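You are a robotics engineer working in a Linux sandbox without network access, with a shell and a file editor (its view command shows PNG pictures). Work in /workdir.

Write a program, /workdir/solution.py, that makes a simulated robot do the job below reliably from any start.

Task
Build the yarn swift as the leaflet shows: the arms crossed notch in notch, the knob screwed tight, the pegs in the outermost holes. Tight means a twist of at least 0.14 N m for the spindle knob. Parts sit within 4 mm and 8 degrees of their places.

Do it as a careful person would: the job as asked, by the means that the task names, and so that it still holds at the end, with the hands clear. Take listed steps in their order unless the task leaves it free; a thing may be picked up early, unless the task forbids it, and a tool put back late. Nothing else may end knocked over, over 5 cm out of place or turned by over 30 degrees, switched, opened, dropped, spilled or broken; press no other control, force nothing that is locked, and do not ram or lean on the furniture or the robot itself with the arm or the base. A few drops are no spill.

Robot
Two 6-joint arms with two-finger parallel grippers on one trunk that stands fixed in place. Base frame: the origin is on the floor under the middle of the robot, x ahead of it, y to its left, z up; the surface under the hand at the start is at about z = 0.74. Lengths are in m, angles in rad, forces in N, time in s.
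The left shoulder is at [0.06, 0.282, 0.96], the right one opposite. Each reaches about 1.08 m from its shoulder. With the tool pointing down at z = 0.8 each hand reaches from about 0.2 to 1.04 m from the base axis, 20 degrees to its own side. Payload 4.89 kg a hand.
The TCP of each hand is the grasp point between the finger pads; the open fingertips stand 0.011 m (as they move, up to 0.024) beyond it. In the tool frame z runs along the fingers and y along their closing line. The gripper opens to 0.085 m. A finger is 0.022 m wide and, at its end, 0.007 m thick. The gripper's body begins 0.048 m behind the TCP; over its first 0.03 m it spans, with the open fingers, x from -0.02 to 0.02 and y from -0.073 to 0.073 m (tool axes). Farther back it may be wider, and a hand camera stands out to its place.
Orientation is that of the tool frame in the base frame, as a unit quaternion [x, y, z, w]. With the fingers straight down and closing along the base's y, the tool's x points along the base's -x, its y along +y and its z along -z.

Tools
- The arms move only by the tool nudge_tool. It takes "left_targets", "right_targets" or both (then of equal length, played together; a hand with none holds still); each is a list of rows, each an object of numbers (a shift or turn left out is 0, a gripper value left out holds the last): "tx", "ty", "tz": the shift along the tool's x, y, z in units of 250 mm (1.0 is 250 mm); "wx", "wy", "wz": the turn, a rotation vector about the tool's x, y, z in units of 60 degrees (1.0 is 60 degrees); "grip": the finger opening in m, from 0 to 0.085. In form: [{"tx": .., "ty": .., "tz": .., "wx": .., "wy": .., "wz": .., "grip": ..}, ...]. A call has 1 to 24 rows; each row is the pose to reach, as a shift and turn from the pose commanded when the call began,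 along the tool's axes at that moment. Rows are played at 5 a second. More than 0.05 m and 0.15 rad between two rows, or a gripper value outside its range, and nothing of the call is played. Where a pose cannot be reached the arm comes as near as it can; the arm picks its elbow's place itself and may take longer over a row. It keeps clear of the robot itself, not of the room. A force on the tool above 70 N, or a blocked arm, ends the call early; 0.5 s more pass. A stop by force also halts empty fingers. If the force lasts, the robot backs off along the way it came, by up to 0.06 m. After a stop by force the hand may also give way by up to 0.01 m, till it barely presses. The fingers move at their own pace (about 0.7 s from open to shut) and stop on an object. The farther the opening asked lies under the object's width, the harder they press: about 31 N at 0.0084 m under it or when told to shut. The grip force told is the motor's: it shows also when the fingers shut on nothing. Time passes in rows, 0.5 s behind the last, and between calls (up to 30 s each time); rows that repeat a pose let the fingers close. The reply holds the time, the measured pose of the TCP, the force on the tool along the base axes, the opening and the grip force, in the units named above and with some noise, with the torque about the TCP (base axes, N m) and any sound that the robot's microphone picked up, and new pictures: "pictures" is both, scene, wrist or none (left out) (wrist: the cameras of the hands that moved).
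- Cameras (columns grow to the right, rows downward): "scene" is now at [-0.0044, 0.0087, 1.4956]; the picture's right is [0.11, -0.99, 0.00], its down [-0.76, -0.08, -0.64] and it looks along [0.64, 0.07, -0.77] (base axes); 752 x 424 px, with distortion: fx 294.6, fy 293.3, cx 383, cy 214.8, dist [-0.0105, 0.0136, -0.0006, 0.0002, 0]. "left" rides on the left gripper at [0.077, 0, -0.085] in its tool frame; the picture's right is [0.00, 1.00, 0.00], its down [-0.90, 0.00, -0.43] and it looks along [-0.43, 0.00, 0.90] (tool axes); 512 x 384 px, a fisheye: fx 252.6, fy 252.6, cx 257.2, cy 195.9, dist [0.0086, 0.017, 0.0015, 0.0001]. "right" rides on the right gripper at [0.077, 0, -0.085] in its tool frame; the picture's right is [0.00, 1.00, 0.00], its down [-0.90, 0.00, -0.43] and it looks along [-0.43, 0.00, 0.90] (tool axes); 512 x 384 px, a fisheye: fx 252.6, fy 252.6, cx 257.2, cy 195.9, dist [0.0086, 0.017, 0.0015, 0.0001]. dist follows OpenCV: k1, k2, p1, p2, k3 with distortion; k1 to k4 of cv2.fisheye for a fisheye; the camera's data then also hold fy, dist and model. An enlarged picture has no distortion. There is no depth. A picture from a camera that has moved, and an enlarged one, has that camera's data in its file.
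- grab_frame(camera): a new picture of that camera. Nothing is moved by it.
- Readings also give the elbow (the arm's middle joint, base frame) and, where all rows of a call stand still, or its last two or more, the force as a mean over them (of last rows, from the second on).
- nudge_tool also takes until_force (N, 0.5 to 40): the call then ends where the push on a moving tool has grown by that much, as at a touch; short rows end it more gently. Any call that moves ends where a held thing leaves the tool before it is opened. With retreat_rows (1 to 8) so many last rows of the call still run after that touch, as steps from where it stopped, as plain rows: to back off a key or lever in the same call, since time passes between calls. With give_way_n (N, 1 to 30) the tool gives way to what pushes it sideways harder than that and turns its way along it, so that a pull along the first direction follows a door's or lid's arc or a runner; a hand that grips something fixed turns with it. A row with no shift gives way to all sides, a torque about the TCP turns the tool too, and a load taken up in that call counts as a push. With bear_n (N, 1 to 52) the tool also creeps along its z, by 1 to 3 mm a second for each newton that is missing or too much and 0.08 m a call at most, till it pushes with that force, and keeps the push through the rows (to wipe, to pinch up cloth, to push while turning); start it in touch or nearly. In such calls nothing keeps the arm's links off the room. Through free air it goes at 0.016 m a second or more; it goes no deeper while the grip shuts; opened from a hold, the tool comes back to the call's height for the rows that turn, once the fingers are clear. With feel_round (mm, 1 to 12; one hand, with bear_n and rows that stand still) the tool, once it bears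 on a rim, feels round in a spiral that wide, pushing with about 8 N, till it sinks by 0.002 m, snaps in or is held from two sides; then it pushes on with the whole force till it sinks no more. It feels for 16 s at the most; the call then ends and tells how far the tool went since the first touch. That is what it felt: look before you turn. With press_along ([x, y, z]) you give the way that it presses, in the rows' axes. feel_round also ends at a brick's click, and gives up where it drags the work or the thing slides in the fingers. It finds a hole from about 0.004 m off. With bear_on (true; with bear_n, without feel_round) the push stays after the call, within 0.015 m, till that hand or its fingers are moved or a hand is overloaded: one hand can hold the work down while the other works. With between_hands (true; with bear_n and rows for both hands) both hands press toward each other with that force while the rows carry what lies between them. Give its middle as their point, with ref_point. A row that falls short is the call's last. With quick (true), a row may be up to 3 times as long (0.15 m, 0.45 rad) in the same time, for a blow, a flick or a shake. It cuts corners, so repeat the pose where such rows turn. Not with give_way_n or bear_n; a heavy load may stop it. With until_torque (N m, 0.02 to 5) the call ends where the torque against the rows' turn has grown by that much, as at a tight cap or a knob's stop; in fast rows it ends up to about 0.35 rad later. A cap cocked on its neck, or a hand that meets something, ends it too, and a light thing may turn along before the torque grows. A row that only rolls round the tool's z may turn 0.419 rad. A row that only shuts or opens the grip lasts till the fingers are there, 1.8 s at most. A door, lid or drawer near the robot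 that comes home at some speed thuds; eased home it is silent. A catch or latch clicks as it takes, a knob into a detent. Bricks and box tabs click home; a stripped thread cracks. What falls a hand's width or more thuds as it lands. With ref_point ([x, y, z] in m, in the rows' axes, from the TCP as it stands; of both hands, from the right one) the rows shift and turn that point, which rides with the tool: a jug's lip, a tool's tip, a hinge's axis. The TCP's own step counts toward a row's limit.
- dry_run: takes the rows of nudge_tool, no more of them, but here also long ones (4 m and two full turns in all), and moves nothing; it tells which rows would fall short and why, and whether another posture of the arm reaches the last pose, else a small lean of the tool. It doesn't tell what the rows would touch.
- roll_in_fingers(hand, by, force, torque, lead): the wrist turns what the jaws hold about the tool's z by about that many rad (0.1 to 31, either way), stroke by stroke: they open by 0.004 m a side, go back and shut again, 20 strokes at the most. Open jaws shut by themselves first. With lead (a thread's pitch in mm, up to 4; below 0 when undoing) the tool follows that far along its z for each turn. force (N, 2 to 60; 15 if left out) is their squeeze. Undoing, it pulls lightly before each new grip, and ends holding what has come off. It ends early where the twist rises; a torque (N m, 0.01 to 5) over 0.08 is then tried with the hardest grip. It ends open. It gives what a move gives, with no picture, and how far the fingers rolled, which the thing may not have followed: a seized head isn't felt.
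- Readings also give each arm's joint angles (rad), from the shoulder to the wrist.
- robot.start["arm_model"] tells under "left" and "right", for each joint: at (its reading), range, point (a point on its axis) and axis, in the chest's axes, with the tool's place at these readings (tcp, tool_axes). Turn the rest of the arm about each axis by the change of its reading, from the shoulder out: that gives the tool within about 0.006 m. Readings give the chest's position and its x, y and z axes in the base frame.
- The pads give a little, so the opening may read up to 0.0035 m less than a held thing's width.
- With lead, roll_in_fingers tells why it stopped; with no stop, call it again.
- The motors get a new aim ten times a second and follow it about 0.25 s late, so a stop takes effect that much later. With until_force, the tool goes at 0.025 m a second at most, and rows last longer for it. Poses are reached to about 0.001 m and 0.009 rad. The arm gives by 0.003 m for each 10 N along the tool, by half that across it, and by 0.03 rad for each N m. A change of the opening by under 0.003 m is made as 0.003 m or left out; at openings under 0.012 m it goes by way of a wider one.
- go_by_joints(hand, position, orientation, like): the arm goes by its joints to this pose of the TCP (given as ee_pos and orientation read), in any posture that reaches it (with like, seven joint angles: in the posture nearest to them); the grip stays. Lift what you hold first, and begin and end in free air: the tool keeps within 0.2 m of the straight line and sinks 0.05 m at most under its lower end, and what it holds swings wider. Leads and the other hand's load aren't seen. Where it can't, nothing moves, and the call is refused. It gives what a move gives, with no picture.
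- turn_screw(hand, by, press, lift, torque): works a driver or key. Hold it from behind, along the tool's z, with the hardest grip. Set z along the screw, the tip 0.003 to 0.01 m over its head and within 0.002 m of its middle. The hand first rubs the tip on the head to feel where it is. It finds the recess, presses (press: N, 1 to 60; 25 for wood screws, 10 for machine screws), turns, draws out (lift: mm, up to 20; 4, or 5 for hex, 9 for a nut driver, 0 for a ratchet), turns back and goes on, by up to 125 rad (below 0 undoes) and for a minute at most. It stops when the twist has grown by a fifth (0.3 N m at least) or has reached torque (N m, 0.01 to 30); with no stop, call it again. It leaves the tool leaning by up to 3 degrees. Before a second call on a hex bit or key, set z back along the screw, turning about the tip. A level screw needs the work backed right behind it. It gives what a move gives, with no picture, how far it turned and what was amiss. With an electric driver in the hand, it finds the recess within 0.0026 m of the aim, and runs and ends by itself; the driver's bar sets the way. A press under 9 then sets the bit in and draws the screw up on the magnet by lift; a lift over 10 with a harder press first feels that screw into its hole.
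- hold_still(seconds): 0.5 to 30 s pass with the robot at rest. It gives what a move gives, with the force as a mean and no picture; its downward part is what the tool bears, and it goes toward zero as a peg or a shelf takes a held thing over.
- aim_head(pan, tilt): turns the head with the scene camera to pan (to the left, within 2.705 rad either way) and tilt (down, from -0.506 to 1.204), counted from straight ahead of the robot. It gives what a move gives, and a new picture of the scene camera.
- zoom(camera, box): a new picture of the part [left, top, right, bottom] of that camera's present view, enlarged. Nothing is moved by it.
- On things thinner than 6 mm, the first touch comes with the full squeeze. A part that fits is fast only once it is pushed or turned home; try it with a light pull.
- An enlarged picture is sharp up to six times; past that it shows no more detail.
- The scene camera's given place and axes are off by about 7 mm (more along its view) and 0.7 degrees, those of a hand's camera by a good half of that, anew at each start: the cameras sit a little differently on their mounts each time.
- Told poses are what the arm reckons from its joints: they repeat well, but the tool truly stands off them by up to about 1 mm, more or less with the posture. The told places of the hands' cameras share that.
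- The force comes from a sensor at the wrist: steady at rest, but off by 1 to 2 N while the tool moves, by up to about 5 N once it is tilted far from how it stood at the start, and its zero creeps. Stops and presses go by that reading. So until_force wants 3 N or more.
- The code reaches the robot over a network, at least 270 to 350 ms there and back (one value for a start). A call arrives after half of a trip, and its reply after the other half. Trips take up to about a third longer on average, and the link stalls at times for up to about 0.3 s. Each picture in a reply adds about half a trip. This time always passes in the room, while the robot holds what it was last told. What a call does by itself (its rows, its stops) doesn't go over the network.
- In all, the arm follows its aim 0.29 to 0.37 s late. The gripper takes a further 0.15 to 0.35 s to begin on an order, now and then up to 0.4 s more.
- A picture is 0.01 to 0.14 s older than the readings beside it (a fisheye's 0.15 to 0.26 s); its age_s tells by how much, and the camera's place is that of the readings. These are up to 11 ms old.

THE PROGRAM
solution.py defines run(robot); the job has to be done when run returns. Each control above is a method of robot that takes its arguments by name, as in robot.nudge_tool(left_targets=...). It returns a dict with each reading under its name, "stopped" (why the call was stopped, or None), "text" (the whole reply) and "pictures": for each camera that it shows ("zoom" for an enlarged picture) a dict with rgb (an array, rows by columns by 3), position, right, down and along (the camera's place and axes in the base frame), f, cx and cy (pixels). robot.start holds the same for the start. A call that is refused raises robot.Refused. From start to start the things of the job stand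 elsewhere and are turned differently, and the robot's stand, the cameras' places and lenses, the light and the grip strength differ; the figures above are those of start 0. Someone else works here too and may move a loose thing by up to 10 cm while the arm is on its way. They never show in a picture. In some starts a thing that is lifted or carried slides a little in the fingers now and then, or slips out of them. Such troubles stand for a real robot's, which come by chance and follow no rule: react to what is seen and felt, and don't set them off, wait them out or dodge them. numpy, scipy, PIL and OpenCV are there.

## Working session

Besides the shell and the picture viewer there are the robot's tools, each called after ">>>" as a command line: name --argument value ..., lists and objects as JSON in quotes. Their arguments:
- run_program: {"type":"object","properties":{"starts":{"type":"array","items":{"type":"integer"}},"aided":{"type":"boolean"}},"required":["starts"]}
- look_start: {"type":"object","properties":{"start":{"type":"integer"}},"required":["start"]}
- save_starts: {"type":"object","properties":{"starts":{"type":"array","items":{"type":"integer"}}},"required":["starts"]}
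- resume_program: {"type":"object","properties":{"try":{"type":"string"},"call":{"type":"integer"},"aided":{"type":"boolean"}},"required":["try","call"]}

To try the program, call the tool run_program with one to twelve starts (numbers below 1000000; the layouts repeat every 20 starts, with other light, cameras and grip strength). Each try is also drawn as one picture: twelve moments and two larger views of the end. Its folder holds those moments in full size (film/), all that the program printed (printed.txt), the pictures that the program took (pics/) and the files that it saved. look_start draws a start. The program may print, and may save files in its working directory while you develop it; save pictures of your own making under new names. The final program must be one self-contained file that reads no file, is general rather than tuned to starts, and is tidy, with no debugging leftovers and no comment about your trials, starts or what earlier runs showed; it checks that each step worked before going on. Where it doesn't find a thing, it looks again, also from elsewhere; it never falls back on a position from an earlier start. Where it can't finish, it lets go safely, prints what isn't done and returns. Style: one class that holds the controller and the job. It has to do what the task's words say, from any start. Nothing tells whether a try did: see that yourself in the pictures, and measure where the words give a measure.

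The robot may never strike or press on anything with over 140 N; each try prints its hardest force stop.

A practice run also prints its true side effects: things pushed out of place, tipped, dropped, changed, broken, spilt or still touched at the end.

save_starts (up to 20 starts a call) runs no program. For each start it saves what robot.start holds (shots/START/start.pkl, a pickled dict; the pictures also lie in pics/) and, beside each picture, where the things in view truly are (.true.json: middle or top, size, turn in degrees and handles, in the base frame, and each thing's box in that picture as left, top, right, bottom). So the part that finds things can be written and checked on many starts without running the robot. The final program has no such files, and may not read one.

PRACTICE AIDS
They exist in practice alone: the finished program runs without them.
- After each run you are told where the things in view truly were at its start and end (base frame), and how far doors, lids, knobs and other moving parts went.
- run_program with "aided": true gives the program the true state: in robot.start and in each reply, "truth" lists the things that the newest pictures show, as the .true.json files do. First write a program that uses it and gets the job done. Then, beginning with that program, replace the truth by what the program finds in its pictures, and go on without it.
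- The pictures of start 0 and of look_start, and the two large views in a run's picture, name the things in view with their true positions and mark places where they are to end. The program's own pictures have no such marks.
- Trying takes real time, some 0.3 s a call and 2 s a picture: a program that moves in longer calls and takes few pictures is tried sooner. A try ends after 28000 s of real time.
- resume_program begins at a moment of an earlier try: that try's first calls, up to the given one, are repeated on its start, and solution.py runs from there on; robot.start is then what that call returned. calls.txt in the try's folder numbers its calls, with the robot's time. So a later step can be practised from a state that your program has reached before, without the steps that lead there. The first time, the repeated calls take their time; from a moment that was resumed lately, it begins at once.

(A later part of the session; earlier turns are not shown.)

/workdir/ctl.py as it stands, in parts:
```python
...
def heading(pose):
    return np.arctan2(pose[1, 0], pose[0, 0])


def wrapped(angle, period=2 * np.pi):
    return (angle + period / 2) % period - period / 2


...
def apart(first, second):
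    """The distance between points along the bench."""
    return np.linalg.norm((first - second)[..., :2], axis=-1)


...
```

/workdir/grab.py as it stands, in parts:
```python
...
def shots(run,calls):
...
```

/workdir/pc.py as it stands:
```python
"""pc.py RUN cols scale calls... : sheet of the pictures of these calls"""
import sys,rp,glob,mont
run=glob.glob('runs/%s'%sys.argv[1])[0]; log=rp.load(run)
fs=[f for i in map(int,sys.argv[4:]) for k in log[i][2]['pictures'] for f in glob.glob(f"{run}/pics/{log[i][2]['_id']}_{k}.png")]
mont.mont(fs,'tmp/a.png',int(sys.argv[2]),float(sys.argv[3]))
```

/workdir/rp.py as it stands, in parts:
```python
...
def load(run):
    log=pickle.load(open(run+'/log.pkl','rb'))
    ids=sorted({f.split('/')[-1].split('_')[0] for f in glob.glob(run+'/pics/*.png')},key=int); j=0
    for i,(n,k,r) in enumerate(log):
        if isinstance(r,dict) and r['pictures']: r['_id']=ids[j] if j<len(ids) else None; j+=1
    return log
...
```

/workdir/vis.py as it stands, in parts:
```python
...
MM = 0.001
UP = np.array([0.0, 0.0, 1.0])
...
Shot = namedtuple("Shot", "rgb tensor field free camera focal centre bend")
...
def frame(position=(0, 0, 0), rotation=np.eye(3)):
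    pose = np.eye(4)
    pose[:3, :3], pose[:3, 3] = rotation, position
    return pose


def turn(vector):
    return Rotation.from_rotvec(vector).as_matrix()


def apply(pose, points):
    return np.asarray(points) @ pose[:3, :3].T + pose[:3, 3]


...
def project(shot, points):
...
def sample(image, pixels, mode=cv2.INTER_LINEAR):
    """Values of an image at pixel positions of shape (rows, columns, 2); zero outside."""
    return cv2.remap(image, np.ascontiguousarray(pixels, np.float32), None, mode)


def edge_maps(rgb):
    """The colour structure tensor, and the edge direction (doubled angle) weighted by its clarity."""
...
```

View /workdir/runs/017_start11/film.png

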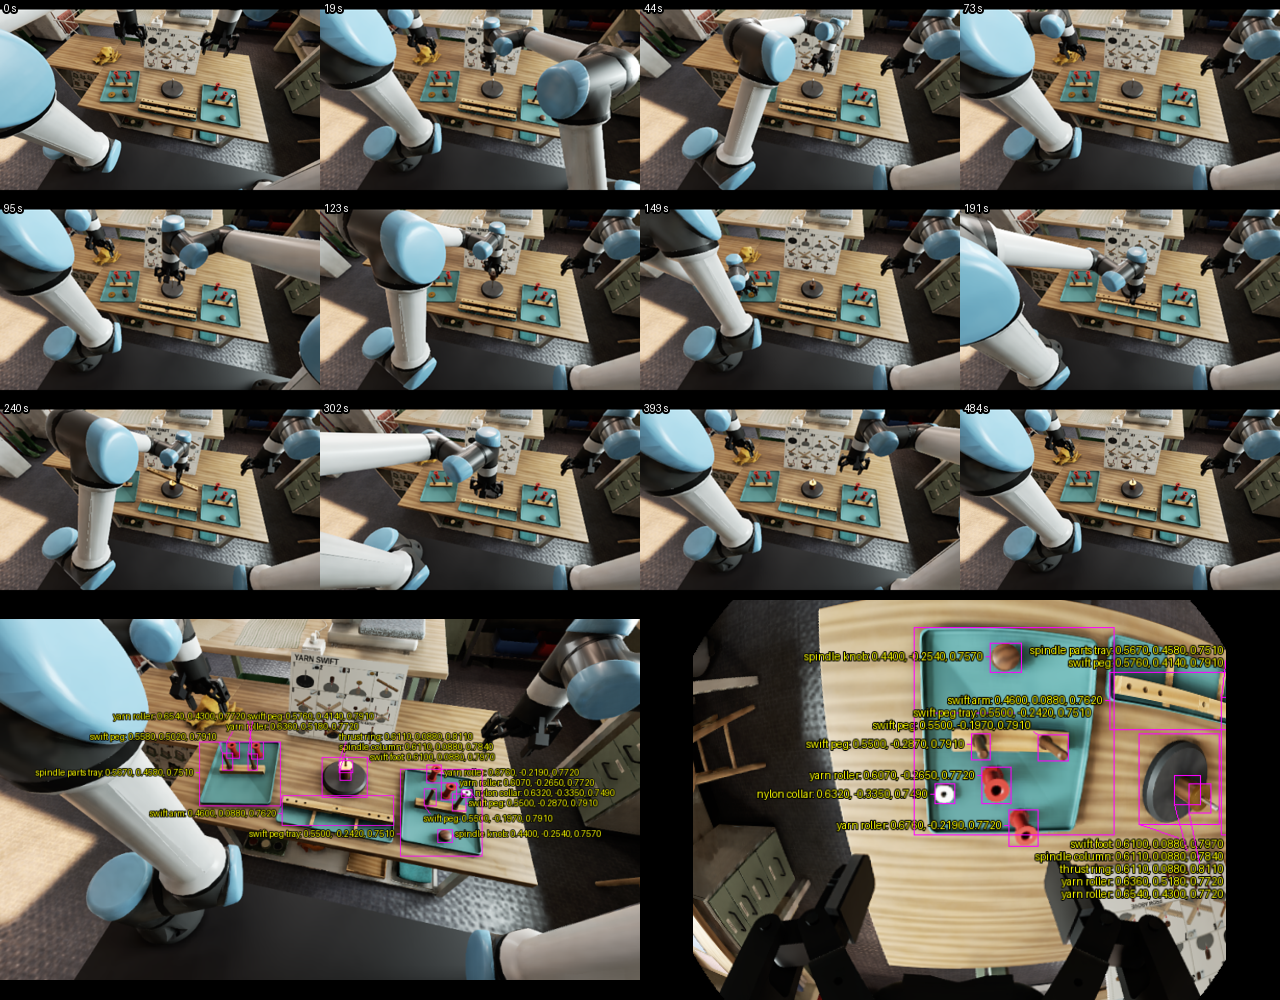

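```bash
cd /workdir && python3 pc.py 017_start11 3 0.8 109 110 113 119 127 105 && cp tmp/a.png tmp/a11.png; python3 pc.py 017_start12 3 0.8 134 137 138 && cp tmp/a.png tmp/a12.png; sed -n '/^#104 DROP/,/^#140/p' runs/017_start19/printed.txt | cut -c1-220 | head -40; python3 - <<'E'
import rp
for run,calls in (('017_start11',(109,110,113,119,127)),('017_start12',(137,138)),):
    log=rp.load('runs/'+run)
    for c in calls:
        t=log[c][2].get('truth')
        print(run,c,[ (x) for x in (t or []) if 'arm' in str(x)][:2])
E
```

```text
#104 DROP lower arm 0.0 [ 452.26 -100.89  878.86]
Trouble with the lower arm: the lower arm has left the fingers
#106 TROUBLE
#109 foot <[659.21 -62.13 739.64] ax [ 0. -0.] h -0.0 s 0.81>
#112   checked collar 0.57 <[509.85 -63.29 744.88] ax [ 0. -0.] h -0.0 s 0.33>
#114   toppled lower arm <[324.48 -16.75 765.56] ax [-709.07 -704.94] h -45.2 s 0.44> <[322.17 -14.19 759.77] ax [-709.43 -704.39] h -45.2 s 0.29> [315.79 -20.53 759.56]
#115   toppled lower arm <[331.43 -23.85 765.69] ax [-714.16 -699.82] h -45.6 s 0.43> <[328.53 -21.29 780.92] ax [-709.32 -704.51] h -45.2 s 0.28> [322.14 -27.63 780.72]
#116   toppled lower arm <[479.62 -54.47 765.69] ax [ 559.18 -829.03] h 34.0 s 0.40> <[487.08 -59.48 758.59] ax [ 529.9  -802.01] h 33.8 s 0.15> [491.85 -66.7  761.07]
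#119   checked collar 0.58 <[508.69 -66.03 743.77] ax [ 0. -0.] h 0.0 s 0.30>
#120   checked peg 0.47 <[ 414.81 -111.15  744.49] ax [-0.  0.] h -0.0 s 0.13>
#122   toppled lower arm <[478.38 -77.87 765.66] ax [388.26 921.25] h 157.1 s 0.52> <[471.82 -83.27 771.38] ax [366.37 929.6 ] h 158.5 s 0.38> [475.12 -74.91 771.74]
#123   toppled lower arm <[481.15 -54.28 765.68] ax [ 32.18 999.42] h 178.2 s 0.50> <[483.16 -54.09 773.05] ax [-83.56 996.33] h -175.2 s 0.25> [482.41 -45.12 773.22]
#124   toppled lower arm <[ 611.71 -134.85  765.61] ax [-306.04 -952.  ] h -17.8 s 0.46> <[ 608.83 -133.07  777.62] ax [-218.54 -972.8 ] h -12.6 s 0.13> [ 606.86 -141.82  778.31]
#125   toppled lower arm <[464.26 -58.02 765.43] ax [ 925.71 -377.91] h 67.8 s 0.42> <[470.93 -59.07 778.97] ax [ 901.57 -376.81] h 67.8 s 0.65> [479.05 -62.46 780.88]
#125 grasp lower arm yaw -112.0 tilt 0.0 [18.    3.89] [True, True] 12.0
#128 pick lower arm <[470.31 -64.2  773.11] ax [ 899.9 -377. ] h 67.7 s 0.58> [-0.63 -5.13 -5.86]
#130 touched 9.03907950924754
Trouble with the lower arm: the fingers met something beside the lower arm
#130 TROUBLE
#133 foot <[659.4  -61.93 739.64] ax [ 0. -0.] h -0.0 s 0.82>
#136   checked collar 0.57 <[508.94 -65.94 744.4 ] ax [0. 0.] h 0.0 s 0.26>
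#138   toppled lower arm <[476.44 -77.07 765.64] ax [353.41 935.27] h 159.3 s 0.54> <[471.72 -75.15 778.85] ax [374.96 926.15] h 158.0 s 0.33> [475.09 -66.82 779.21]
#139   toppled lower arm <[481.32 -54.33 765.59] ax [-16.08 999.79] h -179.1 s 0.50> <[481.03 -54.42 779.53] ax [-24.41 999.13] h -178.6 s 0.25> [480.81 -45.43 779.84]
#140   toppled lower arm <[ 612.54 -129.85  765.67] ax [-317.96 -948.1 ] h -18.5 s 0.43> <[ 611.11 -134.8   766.31] ax [-229.75 -970.76] h -13.2 s 0.26> [ 609.04 -143.54  766.94]
017_start11 109 [{'name': 'swift arm', 'centre': [0.352, 0.089, 0.751], 'size': [0.36, 0.026, 0.018], 'yaw': -104.0, 'tilt': 166, 'foot_top_z': [0.728, 0.774]}, {'name': 'swift arm', 'centre': [0.46, 0.088, 0.762], 'size': [0.36, 0.026, 0.018], 'yaw': -90.0, 'tilt': 180, 'foot_top_z': [0.753, 0.771]}]
017_start11 110 [{'name': 'swift arm', 'centre': [0.352, 0.089, 0.751], 'size': [0.36, 0.026, 0.018], 'yaw': -104.0, 'tilt': 166, 'foot_top_z': [0.728, 0.774]}, {'name': 'swift arm', 'centre': [0.46, 0.088, 0.762], 'size': [0.36, 0.026, 0.018], 'yaw': -90.0, 'tilt': 180, 'foot_top_z': [0.753, 0.771]}]
017_start11 113 [{'name': 'swift arm', 'centre': [0.352, 0.089, 0.751], 'size': [0.36, 0.026, 0.018], 'yaw': -104.0, 'tilt': 166, 'foot_top_z': [0.728, 0.774]}, {'name': 'swift arm', 'centre': [0.46, 0.088, 0.762], 'size': [0.36, 0.026, 0.018], 'yaw': -90.0, 'tilt': 180, 'foot_top_z': [0.753, 0.771]}]
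017_start11 119 [{'name': 'swift arm', 'centre': [0.64, 0.091, 0.879], 'size': [0.36, 0.026, 0.018], 'yaw': -89.0, 'tilt': 170, 'foot_top_z': [0.85, 0.909]}, {'name': 'swift arm', 'centre': [0.46, 0.088, 0.762], 'size': [0.36, 0.026, 0.018], 'yaw': -90.0, 'tilt': 180, 'foot_top_z': [0.753, 0.771]}]
017_start11 127 [{'name': 'swift arm', 'centre': [0.641, 0.091, 0.888], 'size': [0.36, 0.026, 0.018], 'yaw': -90.0, 'tilt': 161, 'foot_top_z': [0.821, 0.956]}, {'name': 'swift arm', 'centre': [0.46, 0.088, 0.762], 'size': [0.36, 0.026, 0.018], 'yaw': -90.0, 'tilt': 180, 'foot_top_z': [0.753, 0.771]}]
017_start12 137 [{'name': 'swift arm', 'centre': [0.427, -0.01, 0.771], 'size': [0.36, 0.026, 0.018], 'yaw': -80.0, 'tilt': 19, 'foot_top_z': [0.746, 0.796]}, {'name': 'swift arm', 'centre': [0.467, -0.012, 0.762], 'size': [0.36, 0.026, 0.018], 'yaw': -91.0, 'tilt': 180, 'foot_top_z': [0.753, 0.771]}]
017_start12 138 [{'name': 'swift arm', 'centre': [0.427, -0.01, 0.771], 'size': [0.36, 0.026, 0.018], 'yaw': -80.0, 'tilt': 19, 'foot_top_z': [0.746, 0.796]}, {'name': 'swift arm', 'centre': [0.467, -0.012, 0.762], 'size': [0.36, 0.026, 0.018], 'yaw': -91.0, 'tilt': 180, 'foot_top_z': [0.753, 0.771]}]
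```

View /workdir/tmp/a11.png

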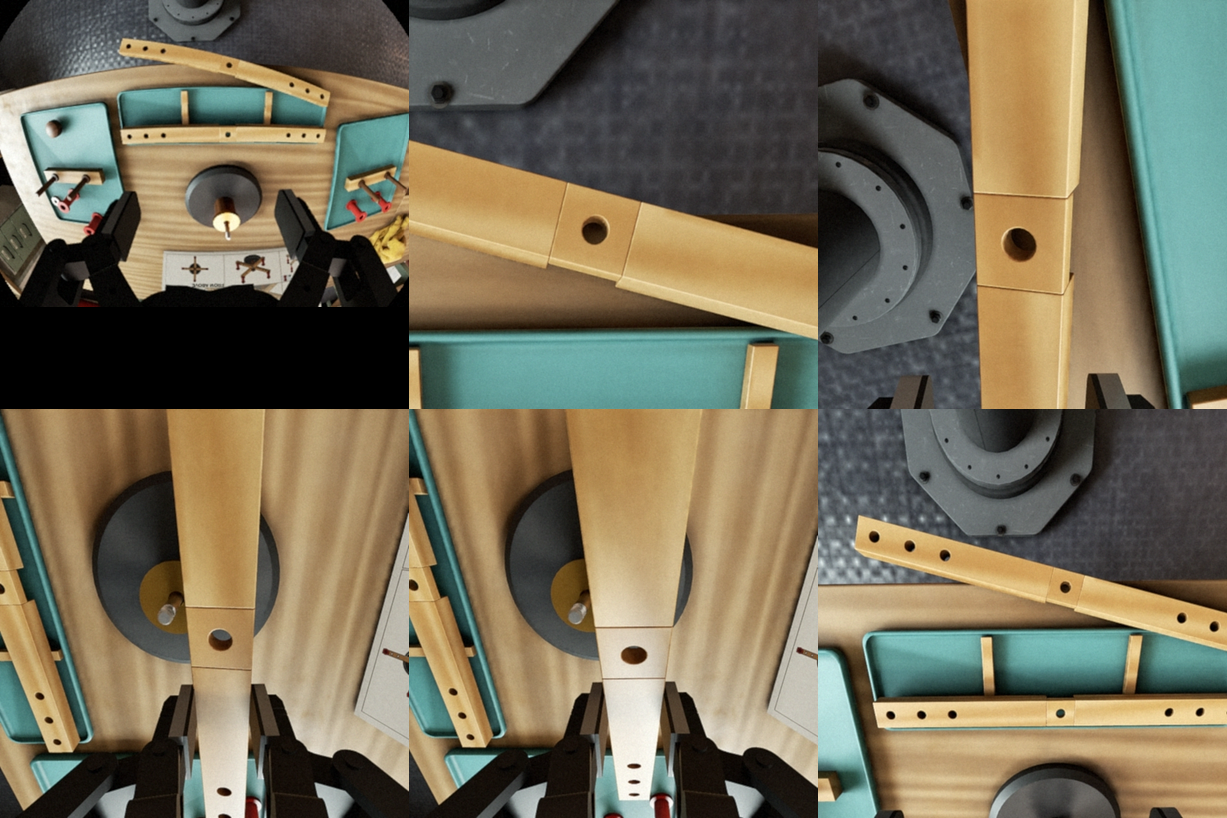

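View /workdir/tmp/a12.png

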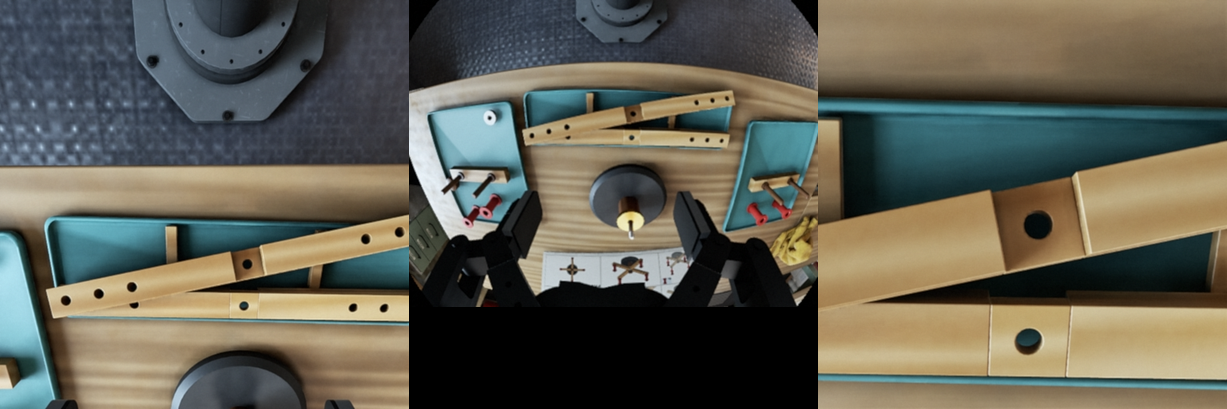

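```bash
cd /workdir && cat rp.py mont.py dbg.py; ls runs | tr '\n' ' '; cat > t19.py <<'E'
import rp,glob,pickle,numpy as np,grab,os
out=[]
for run in sorted(glob.glob('runs/01[467]_start*')):
    name=os.path.basename(run); log=rp.load(run)
    calls=[i for i,(n,k,r) in enumerate(log) if n=='grab_frame' and k['camera']!='scene']
    seen=set()
    for i in calls:
        t=log[i][2].get('truth') or []
        arms=[(tuple(x['centre']),x['yaw'],x.get('tilt',0),tuple(x.get('foot_top_z',()))) for x in t if x['name']=='swift arm']
        key=tuple(arms)
        if key in seen: continue
        seen.add(key)
        print(name,i,log[i][1]['camera'],np.round(log[i][2][log[i][1]['camera']+'_ee_pos'],2) if log[i][1]['camera']+'_ee_pos' in log[i][2] else '',arms)
E
python3 t19.py | cut -c1-230
```

```text
"""replay a recorded run offline and draw the fits:  rp.py RUN [call numbers]"""
import sys, pickle, importlib.util, glob, numpy as np, cv2
from PIL import Image
import dbg
def load(run):
    log=pickle.load(open(run+'/log.pkl','rb'))
    ids=sorted({f.split('/')[-1].split('_')[0] for f in glob.glob(run+'/pics/*.png')},key=int); j=0
    for i,(n,k,r) in enumerate(log):
        if isinstance(r,dict) and r['pictures']: r['_id']=ids[j] if j<len(ids) else None; j+=1
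    return log
def fill(run,i,r):
    for k,p in r['pictures'].items():
        f=glob.glob(f'{run}/pics/{r["_id"]}_{k}.png')
        if f: p['rgb']=np.array(Image.open(f[0]).convert('RGB'))
    return r
class End(BaseException): pass
class Fake:
    class Refused(Exception): pass
    def __init__(s,run,last=10**9):
        s.run=run; s.log=load(run); s.i=0; s.last=last; s.start=fill(run,0,s.log[0][2])
    def __getattr__(s,name):
        def f(**k):
            s.i+=1
            if s.i>=len(s.log) or s.i>s.last: raise End
            n,kk,r=s.log[s.i]
            if n!=name: print('DIVERGED',s.i,n,name); raise End
            if isinstance(r,str): raise s.Refused(r)
            return fill(s.run,s.i,r)
        return f
def module(path):
    spec=importlib.util.spec_from_file_location('sol',path); m=importlib.util.module_from_spec(spec); spec.loader.exec_module(m); return m
def replay(run,calls,code=None,quiet=True):
    m=module(code or run+'/solution.py'); rob=Fake(run,max(calls)); out=[]
    if quiet: m.note=lambda *a:None
    orig=m.search
    def search(shot,kind,*a,**k):
        r=orig(shot,kind,*a,**k)
        if rob.i in calls: out.append(dict(i=rob.i,shot=shot._replace(free=shot.free.copy()),kind=kind,args=a,found=r))
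        return r
    m.search=search
    try: m._run(rob)
    except End: pass
    return m,out
if __name__=='__main__':
    run=glob.glob('runs/%s*'%sys.argv[1])[0]; calls=set(map(int,sys.argv[2:]))
    m,out=replay(run,calls)
    dbg.outline=m.outline
    ims=[]
    for o in out:
        im=dbg.overlay(o['shot'],[(o['kind'],f.pose) for f in o['found'][:1]]).copy()
        cv2.putText(im,'%d %s %s'%(o['i'],o['kind'],[round(f.support,2) for f in o['found'][:3]]),(5,18),0,.55,(255,255,0),2); ims.append(im)
    dbg.sheet(ims,'tmp/a.png',min(4,len(ims)))
    pickle.dump([dict(o,shot=tuple(o['shot']),found=[tuple(f) for f in o['found']]) for o in out],open('tmp/out.pkl','wb'))
import sys
from PIL import Image
def mont(files, out, cols=2, scale=1.0):
    ims=[Image.open(f).convert('RGB') for f in files]
    ims=[i.resize((int(i.width*scale),int(i.height*scale)),Image.LANCZOS) for i in ims]
    w=max(i.width for i in ims);h=max(i.height for i in ims)
    rows=(len(ims)+cols-1)//cols
    M=Image.new('RGB',(w*cols,h*rows))
    for k,i in enumerate(ims): M.paste(i,((k%cols)*w,(k//cols)*h))
    M.save(out)
if __name__=='__main__':
    mont(sys.argv[4:],sys.argv[1],int(sys.argv[2]),float(sys.argv[3]))
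from vis import *
import vis
def overlay(shot, items, k=1):
    im=shot.rgb.copy(); im[shot.free==0]=(im[shot.free==0]*0.6+[0,0,90]).astype(np.uint8)
    im=cv2.resize(im,None,fx=k,fy=k,interpolation=cv2.INTER_CUBIC)
    for kind,pose in items:
        p,t=outline(shot,kind,pose); px,n,u=image_edges(shot,p,t); o,c=nearest_edges(shot,px,n,1.5)
        for q,a,b,us in zip(px,o,c,u):
            if not us: continue
            x,y=((q+.5)*k-.5).round().astype(int)
            im[max(y,0):y+1+(k>1),max(x,0):x+1+(k>1)]=(0,255,0) if abs(a)<1 and b>.4 else (255,0,255)
    return im
def sheet(ims,out,cols,scale=1):
    h=max(i.shape[0] for i in ims);w=max(i.shape[1] for i in ims)
    M=np.zeros((h*((len(ims)+cols-1)//cols),w*cols,3),np.uint8)
    for k,i in enumerate(ims): M[h*(k//cols):h*(k//cols)+i.shape[0],w*(k%cols):w*(k%cols)+i.shape[1]]=i
    if scale!=1: M=cv2.resize(M,None,fx=scale,fy=scale,interpolation=cv2.INTER_AREA)
    cv2.imwrite(out,M[...,::-1])
def plain(pic):
    A=Rotation.from_matrix(np.array([pic['right'],pic['down'],pic['along']]).T).as_matrix()
    return Shot(pic['rgb'],*edge_maps(pic['rgb']),np.ones(pic['rgb'].shape[:2],np.uint8),frame(pic['position'],A),np.array([pic['f'],pic.get('fy',pic['f'])]),np.array([pic['cx'],pic['cy']]),np.array(pic['dist']) if pic.get('model')=='fisheye' else None)
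002_start0 003_start0 004_start0 005_start0 006_start1 007_start1 008_start15 008_start2 008_start7 008_start8 009_start0 009_start15 009_start7 009_start8 010_start10 010_start16 010_start17 010_start3 010_start5 010_start9 011_start0 012_start7 013_start7 014_start16 014_start3 014_start4 014_start8 015_start16 016_start1 016_start11 016_start12 016_start13 016_start14 016_start6 017_start11 017_start12 017_start13 017_start18 017_start19 017_start6 014_start16 53 right  []
014_start3 52 right  []
014_start4 52 right  []
014_start8 53 right  []
016_start1 53 right  [((0.361, -0.012, 0.762), -94.0, 0, (0.753, 0.771)), ((0.41, -0.016, 0.762), -94.0, 180, (0.753, 0.771))]
016_start1 123 left  [((0.241, -0.175, 0.041), -76.0, 165, (0.0, 0.082)), ((0.41, -0.016, 0.762), -94.0, 180, (0.753, 0.771))]
016_start1 159 right  [((0.242, -0.175, 0.041), -76.0, 165, (0.0, 0.082)), ((0.41, -0.016, 0.762), -94.0, 180, (0.753, 0.771))]
016_start1 257 left  [((0.242, -0.175, 0.041), -77.0, 165, (0.0, 0.082)), ((0.41, -0.016, 0.762), -94.0, 180, (0.753, 0.771))]
016_start11 55 right  [((0.41, 0.088, 0.762), -90.0, 0, (0.753, 0.771)), ((0.46, 0.088, 0.762), -90.0, 180, (0.753, 0.771))]
016_start11 145 left  [((0.61, 0.088, 0.824), -90.0, 0, (0.815, 0.833)), ((0.46, 0.088, 0.762), -90.0, 180, (0.753, 0.771))]
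016_start11 157 left  [((0.61, 0.088, 0.824), -90.0, 0, (0.815, 0.833)), ((0.517, 0.079, 0.755), -77.0, 7, (0.74, 0.771))]
016_start11 249 right  [((0.61, 0.088, 0.824), -90.0, 0, (0.815, 0.833)), ((0.61, 0.087, 0.824), -180.0, 180, (0.815, 0.833))]
016_start11 298 left  [((0.61, 0.088, 0.824), -90.0, 0, (0.815, 0.833)), ((0.61, 0.088, 0.824), -180.0, 180, (0.815, 0.833))]
016_start11 338 left  [((0.61, 0.088, 0.824), -90.0, 0, (0.815, 0.833)), ((0.609, 0.088, 0.824), -179.0, 180, (0.815, 0.833))]
016_start12 52 right  [((0.417, -0.01, 0.762), -92.0, 0, (0.753, 0.771)), ((0.467, -0.012, 0.762), -92.0, 180, (0.753, 0.771))]
016_start12 155 left  [((0.61, -0.012, 0.824), -90.0, 0, (0.815, 0.833)), ((0.467, -0.012, 0.762), -92.0, 180, (0.753, 0.771))]
016_start12 223 right  [((0.61, -0.012, 0.824), -90.0, 0, (0.815, 0.833)), ((0.61, -0.012, 0.824), 0.0, 180, (0.815, 0.833))]
016_start12 254 right  [((0.61, -0.013, 0.824), -90.0, 0, (0.815, 0.833)), ((0.61, -0.012, 0.824), 0.0, 180, (0.815, 0.833))]
016_start12 310 right  [((0.61, -0.012, 0.824), -90.0, 0, (0.815, 0.833)), ((0.609, -0.012, 0.824), 0.0, 180, (0.815, 0.833))]
016_start13 55 right  [((0.45, -0.069, 0.762), -89.0, 0, (0.753, 0.771)), ((0.5, -0.068, 0.762), -89.0, 180, (0.753, 0.771))]
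016_start13 175 left  [((0.66, -0.062, 0.824), -90.0, 0, (0.815, 0.833)), ((0.5, -0.068, 0.762), -89.0, 180, (0.753, 0.771))]
016_start13 204 right  [((0.66, -0.062, 0.824), -90.0, 0, (0.815, 0.833)), ((0.661, -0.062, 0.824), 0.0, 180, (0.815, 0.833))]
016_start13 304 left  [((0.66, -0.062, 0.824), -90.0, 0, (0.815, 0.833)), ((0.66, -0.062, 0.824), 0.0, 180, (0.815, 0.833))]
016_start14 53 right  [((0.41, 0.088, 0.762), -90.0, 0, (0.753, 0.771)), ((0.46, 0.088, 0.762), -90.0, 180, (0.753, 0.771))]
016_start14 105 left  [((0.469, 0.093, 0.78), -94.0, 0, (0.771, 0.789)), ((0.461, 0.087, 0.762), -92.0, 180, (0.753, 0.771))]
016_start14 127 left  [((0.61, 0.088, 0.824), -90.0, 0, (0.815, 0.833)), ((0.326, 0.037, 0.039), 163.0, 11, (0.0, 0.078))]
016_start6 53 right  [((0.462, -0.057, 0.762), -91.0, 0, (0.753, 0.771)), ((0.512, -0.058, 0.762), -91.0, 180, (0.753, 0.771))]
016_start6 135 left  [((0.462, -0.057, 0.762), -91.0, 0, (0.753, 0.771)), ((0.66, -0.062, 0.824), -90.0, 0, (0.815, 0.833))]
016_start6 189 right  [((0.66, -0.062, 0.824), 0.0, 180, (0.815, 0.833)), ((0.66, -0.062, 0.824), -91.0, 0, (0.815, 0.833))]
017_start11 53 right  [((0.41, 0.088, 0.762), -90.0, 0, (0.753, 0.771)), ((0.46, 0.088, 0.762), -90.0, 180, (0.753, 0.771))]
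017_start11 103 left  [((0.352, 0.089, 0.751), -104.0, 166, (0.728, 0.774)), ((0.46, 0.088, 0.762), -90.0, 180, (0.753, 0.771))]
017_start11 135 left  [((0.268, 0.185, 0.009), -82.0, 0, (0.0, 0.018)), ((0.46, 0.088, 0.762), -90.0, 180, (0.753, 0.771))]
017_start12 52 right  [((0.417, -0.01, 0.762), -92.0, 0, (0.753, 0.771)), ((0.467, -0.012, 0.762), -92.0, 180, (0.753, 0.771))]
017_start12 132 left  [((0.427, -0.01, 0.771), -80.0, 19, (0.746, 0.796)), ((0.467, -0.012, 0.762), -91.0, 180, (0.753, 0.771))]
017_start13 54 right  [((0.45, -0.069, 0.762), -89.0, 0, (0.753, 0.771)), ((0.5, -0.068, 0.762), -89.0, 180, (0.753, 0.771))]
017_start13 113 left  [((0.66, -0.062, 0.824), -90.0, 0, (0.815, 0.833)), ((0.5, -0.068, 0.762), -89.0, 180, (0.753, 0.771))]
017_start13 125 left  [((0.66, -0.062, 0.824), -90.0, 0, (0.815, 0.833)), ((0.5, -0.058, 0.766), -70.0, 90, (0.753, 0.779))]
017_start13 169 right  [((0.66, -0.062, 0.824), -90.0, 0, (0.815, 0.833)), ((0.66, -0.062, 0.824), -180.0, 180, (0.815, 0.833))]
017_start13 276 right  [((0.66, -0.062, 0.824), -90.0, 0, (0.815, 0.833)), ((0.66, -0.062, 0.824), -179.0, 180, (0.815, 0.833))]
017_start13 341 left  [((0.66, -0.063, 0.824), -90.0, 0, (0.815, 0.833)), ((0.66, -0.062, 0.824), -180.0, 180, (0.815, 0.833))]
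017_start18 54 right  []
017_start18 71 left  [((0.417, -0.107, 0.762), -92.0, 0, (0.753, 0.771)), ((0.465, -0.109, 0.762), -91.0, 180, (0.753, 0.771))]
017_start18 140 left  [((0.61, -0.113, 0.824), -90.0, 0, (0.815, 0.833)), ((0.465, -0.109, 0.762), -91.0, 180, (0.753, 0.771))]
017_start18 185 right  [((0.61, -0.113, 0.824), -90.0, 0, (0.815, 0.833)), ((0.611, -0.113, 0.824), 0.0, 180, (0.815, 0.833))]
017_start18 289 left  [((0.61, -0.112, 0.824), -90.0, 0, (0.815, 0.833)), ((0.61, -0.112, 0.824), 0.0, 180, (0.815, 0.833))]
017_start19 54 right  []
017_start19 109 left  [((0.475, -0.062, 0.776), -111.0, 17, (0.743, 0.809)), ((0.503, -0.066, 0.762), -89.0, 180, (0.753, 0.771))]
017_start19 133 left  [((0.475, -0.062, 0.776), -111.0, 17, (0.743, 0.809)), ((0.504, -0.066, 0.762), -89.0, 180, (0.753, 0.771))]
017_start6 53 right  [((0.462, -0.057, 0.762), -91.0, 0, (0.753, 0.771)), ((0.512, -0.058, 0.762), -91.0, 180, (0.753, 0.771))]
017_start6 105 left  [((0.482, -0.057, 0.775), -79.0, 19, (0.75, 0.8)), ((0.513, -0.058, 0.762), -91.0, 180, (0.753, 0.771))]
017_start6 160 left  [((0.661, -0.062, 0.824), -90.0, 0, (0.815, 0.833)), ((0.513, -0.058, 0.762), -91.0, 180, (0.753, 0.771))]
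017_start6 206 right  [((0.66, -0.062, 0.824), -90.0, 0, (0.815, 0.833)), ((0.66, -0.062, 0.824), 0.0, 180, (0.815, 0.833))]
017_start6 292 left  [((0.66, -0.062, 0.824), -91.0, 0, (0.815, 0.833)), ((0.66, -0.062, 0.824), 0.0, 180, (0.815, 0.833))]
```

```bash
cd /workdir && grep -nE "left the|slip|thud|Trouble" runs/00[89]_*/printed.txt runs/01[0-4]_*/printed.txt | cut -c1-190 | head -60
```

```text
runs/009_start7/printed.txt:53:#101 TEXT nudge_tool stopped in row 5 (left hand): the held thing left the tool; the commanded pose is now the measured one
runs/009_start7/printed.txt:55:Trouble with the lower arm: stopped in row 5 (left hand): the held thing left the tool; the commanded pose is now the measured one
runs/009_start8/printed.txt:125:Trouble with the peg: the peg does not go home
runs/009_start8/printed.txt:142:Trouble with the peg: the peg does not go home
runs/009_start8/printed.txt:159:Trouble with the peg: the peg does not go home
runs/009_start8/printed.txt:176:Trouble with the peg: the peg does not go home
runs/009_start8/printed.txt:193:Trouble with the peg: the peg does not go home
runs/010_start16/printed.txt:48:#83 TEXT nudge_tool stopped in row 6 (left hand): the held thing left the tool; the commanded pose is now the measured one
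runs/010_start16/printed.txt:50:Trouble with the ring: stopped in row 6 (left hand): the held thing left the tool; the commanded pose is now the measured one
runs/010_start16/printed.txt:66:#120 TEXT nudge_tool stopped in row 5 (left hand): the held thing left the tool; the commanded pose is now the measured one
runs/010_start16/printed.txt:68:Trouble with the lower arm: stopped in row 5 (left hand): the held thing left the tool; the commanded pose is now the measured one
runs/010_start17/printed.txt:64:#120 TEXT nudge_tool stopped in row 5 (left hand): the held thing left the tool; the commanded pose is now the measured one
runs/010_start17/printed.txt:66:Trouble with the upper arm: stopped in row 5 (left hand): the held thing left the tool; the commanded pose is now the measured one
runs/010_start3/printed.txt:140:Trouble with the peg: the peg does not go home
runs/010_start3/printed.txt:160:Trouble with the peg: the peg does not go home
runs/010_start5/printed.txt:83:Trouble with the knob: the knob is not where it was
runs/010_start9/printed.txt:155:Trouble with the roller: the roller is not where it was
runs/014_start16/printed.txt:84:Trouble with the upper arm: the upper arm does not go home
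runs/014_start16/printed.txt:114:Trouble with the upper arm: the upper arm does not go home
runs/014_start16/printed.txt:144:Trouble with the upper arm: the upper arm does not go home
runs/014_start16/printed.txt:174:Trouble with the upper arm: the upper arm does not go home
runs/014_start16/printed.txt:204:Trouble with the upper arm: the upper arm does not go home
runs/014_start16/printed.txt:214:#353 TEXT nudge_tool stopped in row 5 (left hand): the held thing left the tool; the commanded pose is now the measured one
runs/014_start16/printed.txt:216:Trouble with the upper arm: the upper arm has left the fingers
runs/014_start3/printed.txt:76:Trouble with the knob: the knob is not where it was
runs/014_start4/printed.txt:39:Trouble with the column: the column is not where it was
runs/014_start8/printed.txt:50:#84 TEXT nudge_tool stopped in row 5 (left hand): the held thing left the tool; the commanded pose is now the measured one
runs/014_start8/printed.txt:52:Trouble with the ring: the ring has left the fingers
runs/014_start8/printed.txt:156:#291 TEXT nudge_tool stopped in row 13 (left hand): the held thing left the tool; the commanded pose is now the measured one
runs/014_start8/printed.txt:158:Trouble with the roller: the roller has left the fingers
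runs/014_start8/printed.txt:187:Trouble with the roller: the left arm fell short of a pose
runs/014_start8/printed.txt:192:#361 TEXT nudge_tool heard: thud
runs/014_start8/printed.txt:200:Trouble with the roller: the fingers met something beside the roller
runs/014_start8/printed.txt:209:Trouble with the roller: the fingers met something beside the roller
```

```bash
cd /workdir && cat > t20.py <<'E'
"""collect wide shots with truth -> tmp/wide.pkl"""
import rp,glob,pickle,numpy as np,grab,os
out=[]
for run in sorted(glob.glob('runs/01[467]_start*')):
    name=os.path.basename(run); log=rp.load(run)
    calls=[i for i,(n,k,r) in enumerate(log) if n=='grab_frame' and k['camera']!='scene']
    cnt={}; keep=[]
    for i in calls:
        t=log[i][2].get('truth') or []
        arms=tuple((tuple(np.round(x['centre'],2)),x['yaw']//4) for x in t if x['name']=='swift arm' and 0.7<x['centre'][2]<0.81)
        cnt[arms]=cnt.get(arms,0)+1
        if cnt[arms]<=(5 if arms else 1): keep.append(i)
    for i,(s,t) in grab.shots(name,set(keep)).items():
        nxt=None
        out.append(dict(run=name,i=i,shot=(s.rgb,s.free,s.camera,s.focal,s.centre,s.bend),truth=t))
pickle.dump(out,open('tmp/wide.pkl','wb')); print(len(out))
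E
python3 t20.py; ls -la tmp/wide.pkl
```

```text
82
-rw-r--r-- 1 agent agent 64698739 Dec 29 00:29 tmp/wide.pkl
```

```bash
cd /workdir && cat > arm.py <<'E'
from ctl import *
def bars(shot, centre, count):
    """Rough level poses of what may be an arm around centre: two long edges with cross edges at ends and notch."""
    pitch, half = 1.5 * MM, 240
    steps = np.arange(-half, half + 1) * pitch
    pixels = project(shot, centre + np.stack(np.meshgrid(steps, steps, [0]), -1)[:, :, 0])
    field = edge_maps(sample(shot.rgb, pixels))[1] * sample(shot.free, pixels, cv2.INTER_NEAREST)[..., None]
    found = []
    for degrees in range(180):
        yaw = np.radians(degrees)
        across = cv2.warpAffine(field @ np.float32([np.cos(2 * yaw), np.sin(2 * yaw)]),
                                cv2.getRotationMatrix2D((half, half), degrees, 1), field.shape[:2])
        sides = cv2.dilate(cv2.blur(-across, (230, 1)), np.ones((7, 1)))
        cuts = cv2.blur(across, (1, 11))
        ends = cv2.dilate(cuts, np.ones((1, 19)))
        notch = cv2.dilate(np.minimum(np.roll(cuts, 9, 1), np.roll(cuts, -9, 1)), np.ones((1, 19)))
        score = (2 * np.minimum(np.roll(sides, 9, 0), np.roll(sides, -9, 0)) + notch
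                 + np.minimum(np.roll(ends, 120, 1), np.roll(ends, -120, 1)))
        score = cv2.blur(score, (9, 5))[120:-120, 120:-120]
        for row, column in np.argwhere((score == cv2.dilate(score, np.ones((13, 61)))) & (score > 0.8)):
            rotation = turn(yaw * UP)
            found.append((score[row, column], frame(centre + rotation @ [steps[column + 120], steps[row + 120], 0], rotation)))
    poses = []
    for s, pose in sorted(found, key=lambda one: -one[0]):
        if len(poses) < count and all(np.any(np.abs(apply(np.linalg.inv(other) @ pose, [(0.18, 0, 0), (-0.18, 0, 0)])[:, 1]) > 0.014) or apart(other[:3,3],pose[:3,3])>0.04 for _, other in poses):
            poses.append((s, pose))
    return poses
def data():
    import pickle
    for d in pickle.load(open('tmp/wide.pkl','rb')):
        rgb,free,cam,f,c,b=d['shot']; d['shot']=Shot(rgb,*edge_maps(rgb),free,cam,f,c,b)
        d['centre']=np.r_[cam[0,3]+0.06,cam[1,3],0.74]
        d['arms']=[x for x in d['truth'] or [] if x['name']=='swift arm' and 0.7<x['centre'][2]<0.81]
        yield d
if __name__=='__main__':
    import time
    for d in data():
        t=time.time(); b=bars(d['shot'],d['centre']+0.027*UP,12); t=time.time()-t
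        s=''
        for x in d['arms']:
            c=np.array(x['centre'])
            r=[k for k,(_,p) in enumerate(b) if apart(p[:3,3],c)<0.025 and abs(wrapped(heading(p)-np.radians(x['yaw']),np.pi))<0.06]
            s+=' | d %3.0f tilt %3d rank %s'%(apart(c,d['centre'])*1e3,x.get('tilt',0),[(k,round(float(b[k][0]),2)) for k in r])
        print(d['run'],d['i'],'%.1fs'%t,[round(float(v),1) for v,_ in b[:5]],s)
E
python3 arm.py
```

```text
014_start16 53 1.2s [3.7, 3.0, 2.3, 2.2, 2.2] 
014_start3 52 1.3s [3.7, 3.2, 2.4, 2.3, 2.1] 
014_start4 52 1.4s [3.6, 3.0, 2.4, 2.2, 2.1] 
014_start8 53 1.4s [3.7, 3.1, 2.3, 2.2, 2.1] 
016_start1 53 1.2s [3.7, 3.0, 2.3, 2.2, 2.2]  | d  15 tilt   0 rank [(0, 3.68), (3, 2.21)] | d  35 tilt 180 rank [(1, 3.02)]
016_start1 88 1.4s [2.6, 1.9, 1.5, 1.5, 1.5]  | d 201 tilt   0 rank [] | d 152 tilt 180 rank [(0, 2.63)]
016_start1 111 1.4s [3.7, 2.9, 2.3, 2.2, 2.1]  | d   3 tilt   0 rank [(0, 3.65), (3, 2.18)] | d  48 tilt 180 rank [(1, 2.94), (6, 1.96)]
016_start1 123 1.3s [2.4, 1.9, 1.8, 1.5, 1.5]  | d 152 tilt 180 rank [(0, 2.43)]
016_start1 127 1.5s [3.0, 2.0, 2.0, 1.8, 1.8]  | d  58 tilt 180 rank [(0, 3.03), (2, 1.96)]
016_start1 135 1.3s [3.0, 2.1, 2.0, 1.8, 1.8]  | d  29 tilt 180 rank [(0, 3.03)]
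016_start1 145 1.3s [2.2, 2.1, 1.9, 1.9, 1.8]  | d 252 tilt 180 rank []
016_start1 159 1.3s [3.3, 2.1, 2.1, 2.0, 1.6]  | d 146 tilt 180 rank [(0, 3.26)]
016_start11 55 1.2s [3.6, 3.1, 2.3, 2.2, 2.0]  | d  15 tilt   0 rank [(0, 3.63), (4, 2.03)] | d  35 tilt 180 rank [(1, 3.06)]
016_start11 72 1.2s [2.3, 1.8, 1.7, 1.5, 1.5]  | d 200 tilt   0 rank [] | d 150 tilt 180 rank [(0, 2.34), (6, 1.43)]
016_start11 127 1.2s [3.7, 3.0, 2.6, 2.2, 2.1]  | d   0 tilt   0 rank [(0, 3.71), (4, 2.08)] | d  50 tilt 180 rank [(1, 3.01)]
016_start11 145 1.2s [3.0, 2.0, 1.9, 1.9, 1.7]  | d   0 tilt 180 rank [(0, 2.99)]
016_start11 157 1.2s [3.6, 2.5, 2.5, 2.1, 1.9]  | d  93 tilt   7 rank [(0, 3.61), (1, 2.49)]
016_start11 160 1.3s [3.3, 2.3, 2.2, 2.2, 2.0]  | d  63 tilt   7 rank [(0, 3.3)]
016_start11 249 1.2s [2.3, 2.1, 2.0, 2.0, 1.9] 
016_start12 52 1.3s [3.7, 3.0, 2.5, 2.2, 2.1]  | d  16 tilt   0 rank [(0, 3.66), (5, 1.97)] | d  35 tilt 180 rank [(1, 3.0)]
016_start12 69 1.2s [3.1, 2.4, 1.9, 1.9, 1.8]  | d 191 tilt   0 rank [] | d 141 tilt 180 rank [(0, 3.06), (1, 2.39)]
016_start12 116 1.2s [3.1, 2.0, 2.0, 1.7, 1.6]  | d 191 tilt   0 rank [] | d 141 tilt 180 rank [(0, 3.08), (1, 2.03)]
016_start12 137 1.4s [3.7, 2.9, 2.5, 2.2, 2.0]  | d   5 tilt   0 rank [(0, 3.67), (5, 2.0)] | d  52 tilt 180 rank [(1, 2.92)]
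016_start12 155 1.2s [3.2, 2.2, 2.2, 2.1, 2.0]  | d   6 tilt 180 rank [(0, 3.22)]
016_start12 223 1.3s [2.4, 2.2, 2.2, 2.1, 2.1] 
016_start13 55 1.6s [3.8, 3.1, 2.5, 2.4, 2.1]  | d  29 tilt   0 rank [(0, 3.77)] | d  23 tilt 180 rank [(1, 3.11)]
016_start13 73 1.3s [1.8, 1.7, 1.6, 1.6, 1.6]  | d 209 tilt   0 rank [] | d 159 tilt 180 rank [(0, 1.79), (3, 1.57), (7, 1.51)]
016_start13 102 1.5s [1.7, 1.6, 1.6, 1.6, 1.6]  | d 208 tilt   0 rank [] | d 158 tilt 180 rank [(4, 1.56), (7, 1.51)]
016_start13 157 1.6s [3.7, 3.1, 2.4, 2.1, 2.1]  | d   1 tilt   0 rank [(0, 3.7)] | d  50 tilt 180 rank [(1, 3.08)]
016_start13 175 1.2s [3.2, 2.1, 2.0, 1.9, 1.7]  | d   1 tilt 180 rank [(0, 3.17)]
016_start13 204 1.4s [2.6, 2.5, 2.3, 2.2, 2.2] 
016_start14 53 1.3s [3.6, 3.0, 2.3, 2.2, 2.2]  | d  24 tilt   0 rank [(0, 3.62)] | d  26 tilt 180 rank [(1, 3.02)]
016_start14 93 1.1s [3.5, 3.0, 2.4, 2.3, 2.3]  | d   2 tilt   0 rank [(0, 3.5)] | d  48 tilt 180 rank [(1, 3.0)]
016_start14 105 1.4s [2.8, 2.6, 2.2, 2.2, 1.8]  | d 142 tilt   0 rank [(0, 2.82)] | d 150 tilt 180 rank [(0, 2.82), (2, 2.25)]
016_start14 109 1.1s [2.7, 2.2, 1.9, 1.8, 1.8]  | d  31 tilt   0 rank [(0, 2.66)] | d  25 tilt 180 rank [(0, 2.66), (6, 1.75), (8, 1.7)]
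016_start14 127 1.2s [2.5, 2.0, 1.6, 1.6, 1.5] 
016_start6 53 1.4s [3.6, 3.0, 2.4, 2.2, 2.2]  | d  19 tilt   0 rank [(0, 3.61)] | d  31 tilt 180 rank [(1, 3.02)]
016_start6 93 1.1s [3.7, 3.1, 2.5, 2.3, 2.1]  | d  47 tilt   0 rank [(0, 3.68)] | d   4 tilt 180 rank [(1, 3.14)]
016_start6 135 1.5s [3.5, 2.0, 1.8, 1.5, 1.5]  | d   5 tilt   0 rank [(0, 3.48)]
016_start6 189 1.3s [2.7, 2.3, 2.3, 2.2, 2.1] 
017_start11 53 1.3s [3.7, 3.2, 2.5, 2.3, 2.1]  | d  16 tilt   0 rank [(0, 3.73), (5, 2.08)] | d  35 tilt 180 rank [(1, 3.22)]
017_start11 92 1.3s [3.8, 3.1, 2.5, 2.3, 2.2]  | d   1 tilt   0 rank [(0, 3.76), (4, 2.23)] | d  49 tilt 180 rank [(1, 3.08)]
017_start11 103 1.2s [2.4, 1.9, 1.5, 1.4, 1.4]  | d 258 tilt 166 rank [] | d 150 tilt 180 rank [(0, 2.36)]
017_start11 109 1.5s [3.0, 2.8, 2.2, 2.0, 1.8]  | d  68 tilt 166 rank [(1, 2.82)] | d  62 tilt 180 rank [(0, 3.0)]
017_start11 135 1.1s [2.2, 1.8, 1.6, 1.4, 1.4]  | d 150 tilt 180 rank [(0, 2.18)]
017_start11 144 1.4s [3.0, 1.8, 1.8, 1.7, 1.6]  | d 111 tilt 180 rank [(0, 2.99), (1, 1.84)]
017_start11 152 1.2s [3.0, 1.9, 1.8, 1.8, 1.7]  | d  30 tilt 180 rank [(0, 2.95)]
017_start11 163 1.1s [2.0, 1.9, 1.9, 1.9, 1.9]  | d 216 tilt 180 rank []
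017_start11 171 1.3s [2.4, 2.2, 2.0, 1.8, 1.7]  | d 218 tilt 180 rank [(6, 1.54)]
017_start12 52 1.2s [3.7, 3.2, 2.6, 2.2, 2.2]  | d  15 tilt   0 rank [(0, 3.74), (7, 1.97)] | d  35 tilt 180 rank [(1, 3.17), (6, 2.09)]
017_start12 69 1.5s [3.1, 2.1, 2.0, 2.0, 1.7]  | d 191 tilt   0 rank [] | d 141 tilt 180 rank [(0, 3.09)]
017_start12 120 1.3s [3.7, 3.1, 2.5, 2.2, 2.2]  | d   6 tilt   0 rank [(0, 3.74), (6, 1.95)] | d  51 tilt 180 rank [(1, 3.08)]
017_start12 132 1.4s [2.9, 2.4, 2.0, 1.9, 1.7]  | d 182 tilt  19 rank [] | d 142 tilt 180 rank [(0, 2.88), (1, 2.45)]
017_start12 137 1.1s [3.4, 2.8, 2.7, 2.5, 2.3]  | d  33 tilt  19 rank [(0, 3.38)] | d  60 tilt 180 rank [(1, 2.78)]
017_start12 146 1.2s [3.4, 2.6, 2.5, 2.4, 2.3]  | d   3 tilt  19 rank [(0, 3.37), (3, 2.4)] | d  39 tilt 180 rank [(2, 2.54), (6, 1.92)]
017_start12 154 1.3s [2.0, 2.0, 1.9, 1.9, 1.8]  | d 234 tilt  19 rank [] | d 214 tilt 180 rank []
017_start12 161 1.5s [1.6, 1.6, 1.6, 1.5, 1.5]  | d 245 tilt  19 rank [] | d 205 tilt 180 rank []
017_start13 54 1.4s [3.7, 3.1, 2.5, 2.2, 2.1]  | d  29 tilt   0 rank [(0, 3.73)] | d  22 tilt 180 rank [(1, 3.08)]
017_start13 95 1.3s [3.7, 3.1, 2.4, 2.2, 2.1]  | d   1 tilt   0 rank [(0, 3.67)] | d  50 tilt 180 rank [(1, 3.15), (7, 2.03)]
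017_start13 113 1.2s [3.0, 2.1, 2.0, 1.8, 1.7]  | d   1 tilt 180 rank [(0, 3.05), (2, 2.05)]
017_start13 125 1.2s [2.5, 1.8, 1.7, 1.7, 1.6]  | d 160 tilt  90 rank []
017_start13 128 1.3s [2.7, 1.9, 1.8, 1.6, 1.6]  | d  45 tilt  90 rank [(0, 2.67)]
017_start13 169 1.4s [2.5, 2.3, 2.2, 2.1, 2.1] 
017_start18 54 1.1s [3.7, 3.0, 2.5, 2.2, 2.1] 
017_start18 71 1.3s [3.0, 1.8, 1.8, 1.7, 1.7]  | d 194 tilt   0 rank [] | d 146 tilt 180 rank [(0, 3.04)]
017_start18 123 1.2s [3.7, 2.9, 2.3, 2.2, 2.1]  | d   2 tilt   0 rank [(0, 3.68)] | d  47 tilt 180 rank [(1, 2.88)]
017_start18 140 1.2s [2.9, 1.7, 1.7, 1.6, 1.5]  | d   4 tilt 180 rank [(0, 2.86)]
017_start19 54 1.1s [3.6, 3.1, 2.5, 2.3, 2.3] 
017_start19 109 1.2s [1.7, 1.6, 1.6, 1.6, 1.6]  | d 183 tilt  17 rank [] | d 155 tilt 180 rank [(2, 1.57)]
017_start19 113 1.2s [2.6, 2.2, 2.1, 2.1, 1.9]  | d  50 tilt  17 rank [(0, 2.59)] | d  66 tilt 180 rank [(1, 2.16)]
017_start19 121 1.1s [2.5, 2.4, 2.3, 2.1, 2.0]  | d   5 tilt  17 rank [(0, 2.54)] | d  25 tilt 180 rank [(1, 2.42)]
017_start19 133 1.1s [1.7, 1.7, 1.6, 1.6, 1.6]  | d 183 tilt  17 rank [] | d 154 tilt 180 rank [(1, 1.66), (9, 1.47)]
017_start19 137 1.2s [2.6, 2.4, 2.2, 2.1, 2.0]  | d   5 tilt  17 rank [(0, 2.64)] | d  27 tilt 180 rank [(1, 2.35)]
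017_start6 53 1.4s [3.6, 3.1, 2.4, 2.2, 2.2]  | d  19 tilt   0 rank [(0, 3.6)] | d  31 tilt 180 rank [(1, 3.13)]
017_start6 93 1.3s [3.6, 3.0, 2.4, 2.4, 2.3]  | d   5 tilt   0 rank [(0, 3.63)] | d  54 tilt 180 rank [(1, 2.97), (5, 2.2)]
017_start6 105 1.1s [2.8, 2.1, 2.1, 1.9, 1.6]  | d 174 tilt  19 rank [] | d 143 tilt 180 rank [(0, 2.78), (1, 2.14)]
017_start6 110 1.6s [3.1, 2.7, 2.5, 2.4, 2.3]  | d  45 tilt  19 rank [(0, 3.13)] | d  67 tilt 180 rank [(1, 2.65), (6, 2.08)]
017_start6 126 1.6s [2.7, 1.9, 1.8, 1.7, 1.7]  | d 175 tilt  19 rank [] | d 144 tilt 180 rank [(0, 2.66), (2, 1.84)]
017_start6 131 1.2s [3.2, 2.6, 2.6, 2.5, 2.4]  | d  17 tilt  19 rank [(0, 3.2)] | d  37 tilt 180 rank [(1, 2.6), (11, 1.92)]
017_start6 138 1.3s [3.3, 2.6, 2.5, 2.5, 2.5]  | d  10 tilt  19 rank [(0, 3.25)] | d  37 tilt 180 rank [(2, 2.54), (10, 1.8)]
017_start6 160 1.3s [3.0, 2.1, 2.0, 2.0, 2.0]  | d   5 tilt 180 rank [(0, 3.02)]
017_start6 206 1.2s [2.6, 2.5, 2.4, 2.4, 2.2] 
```

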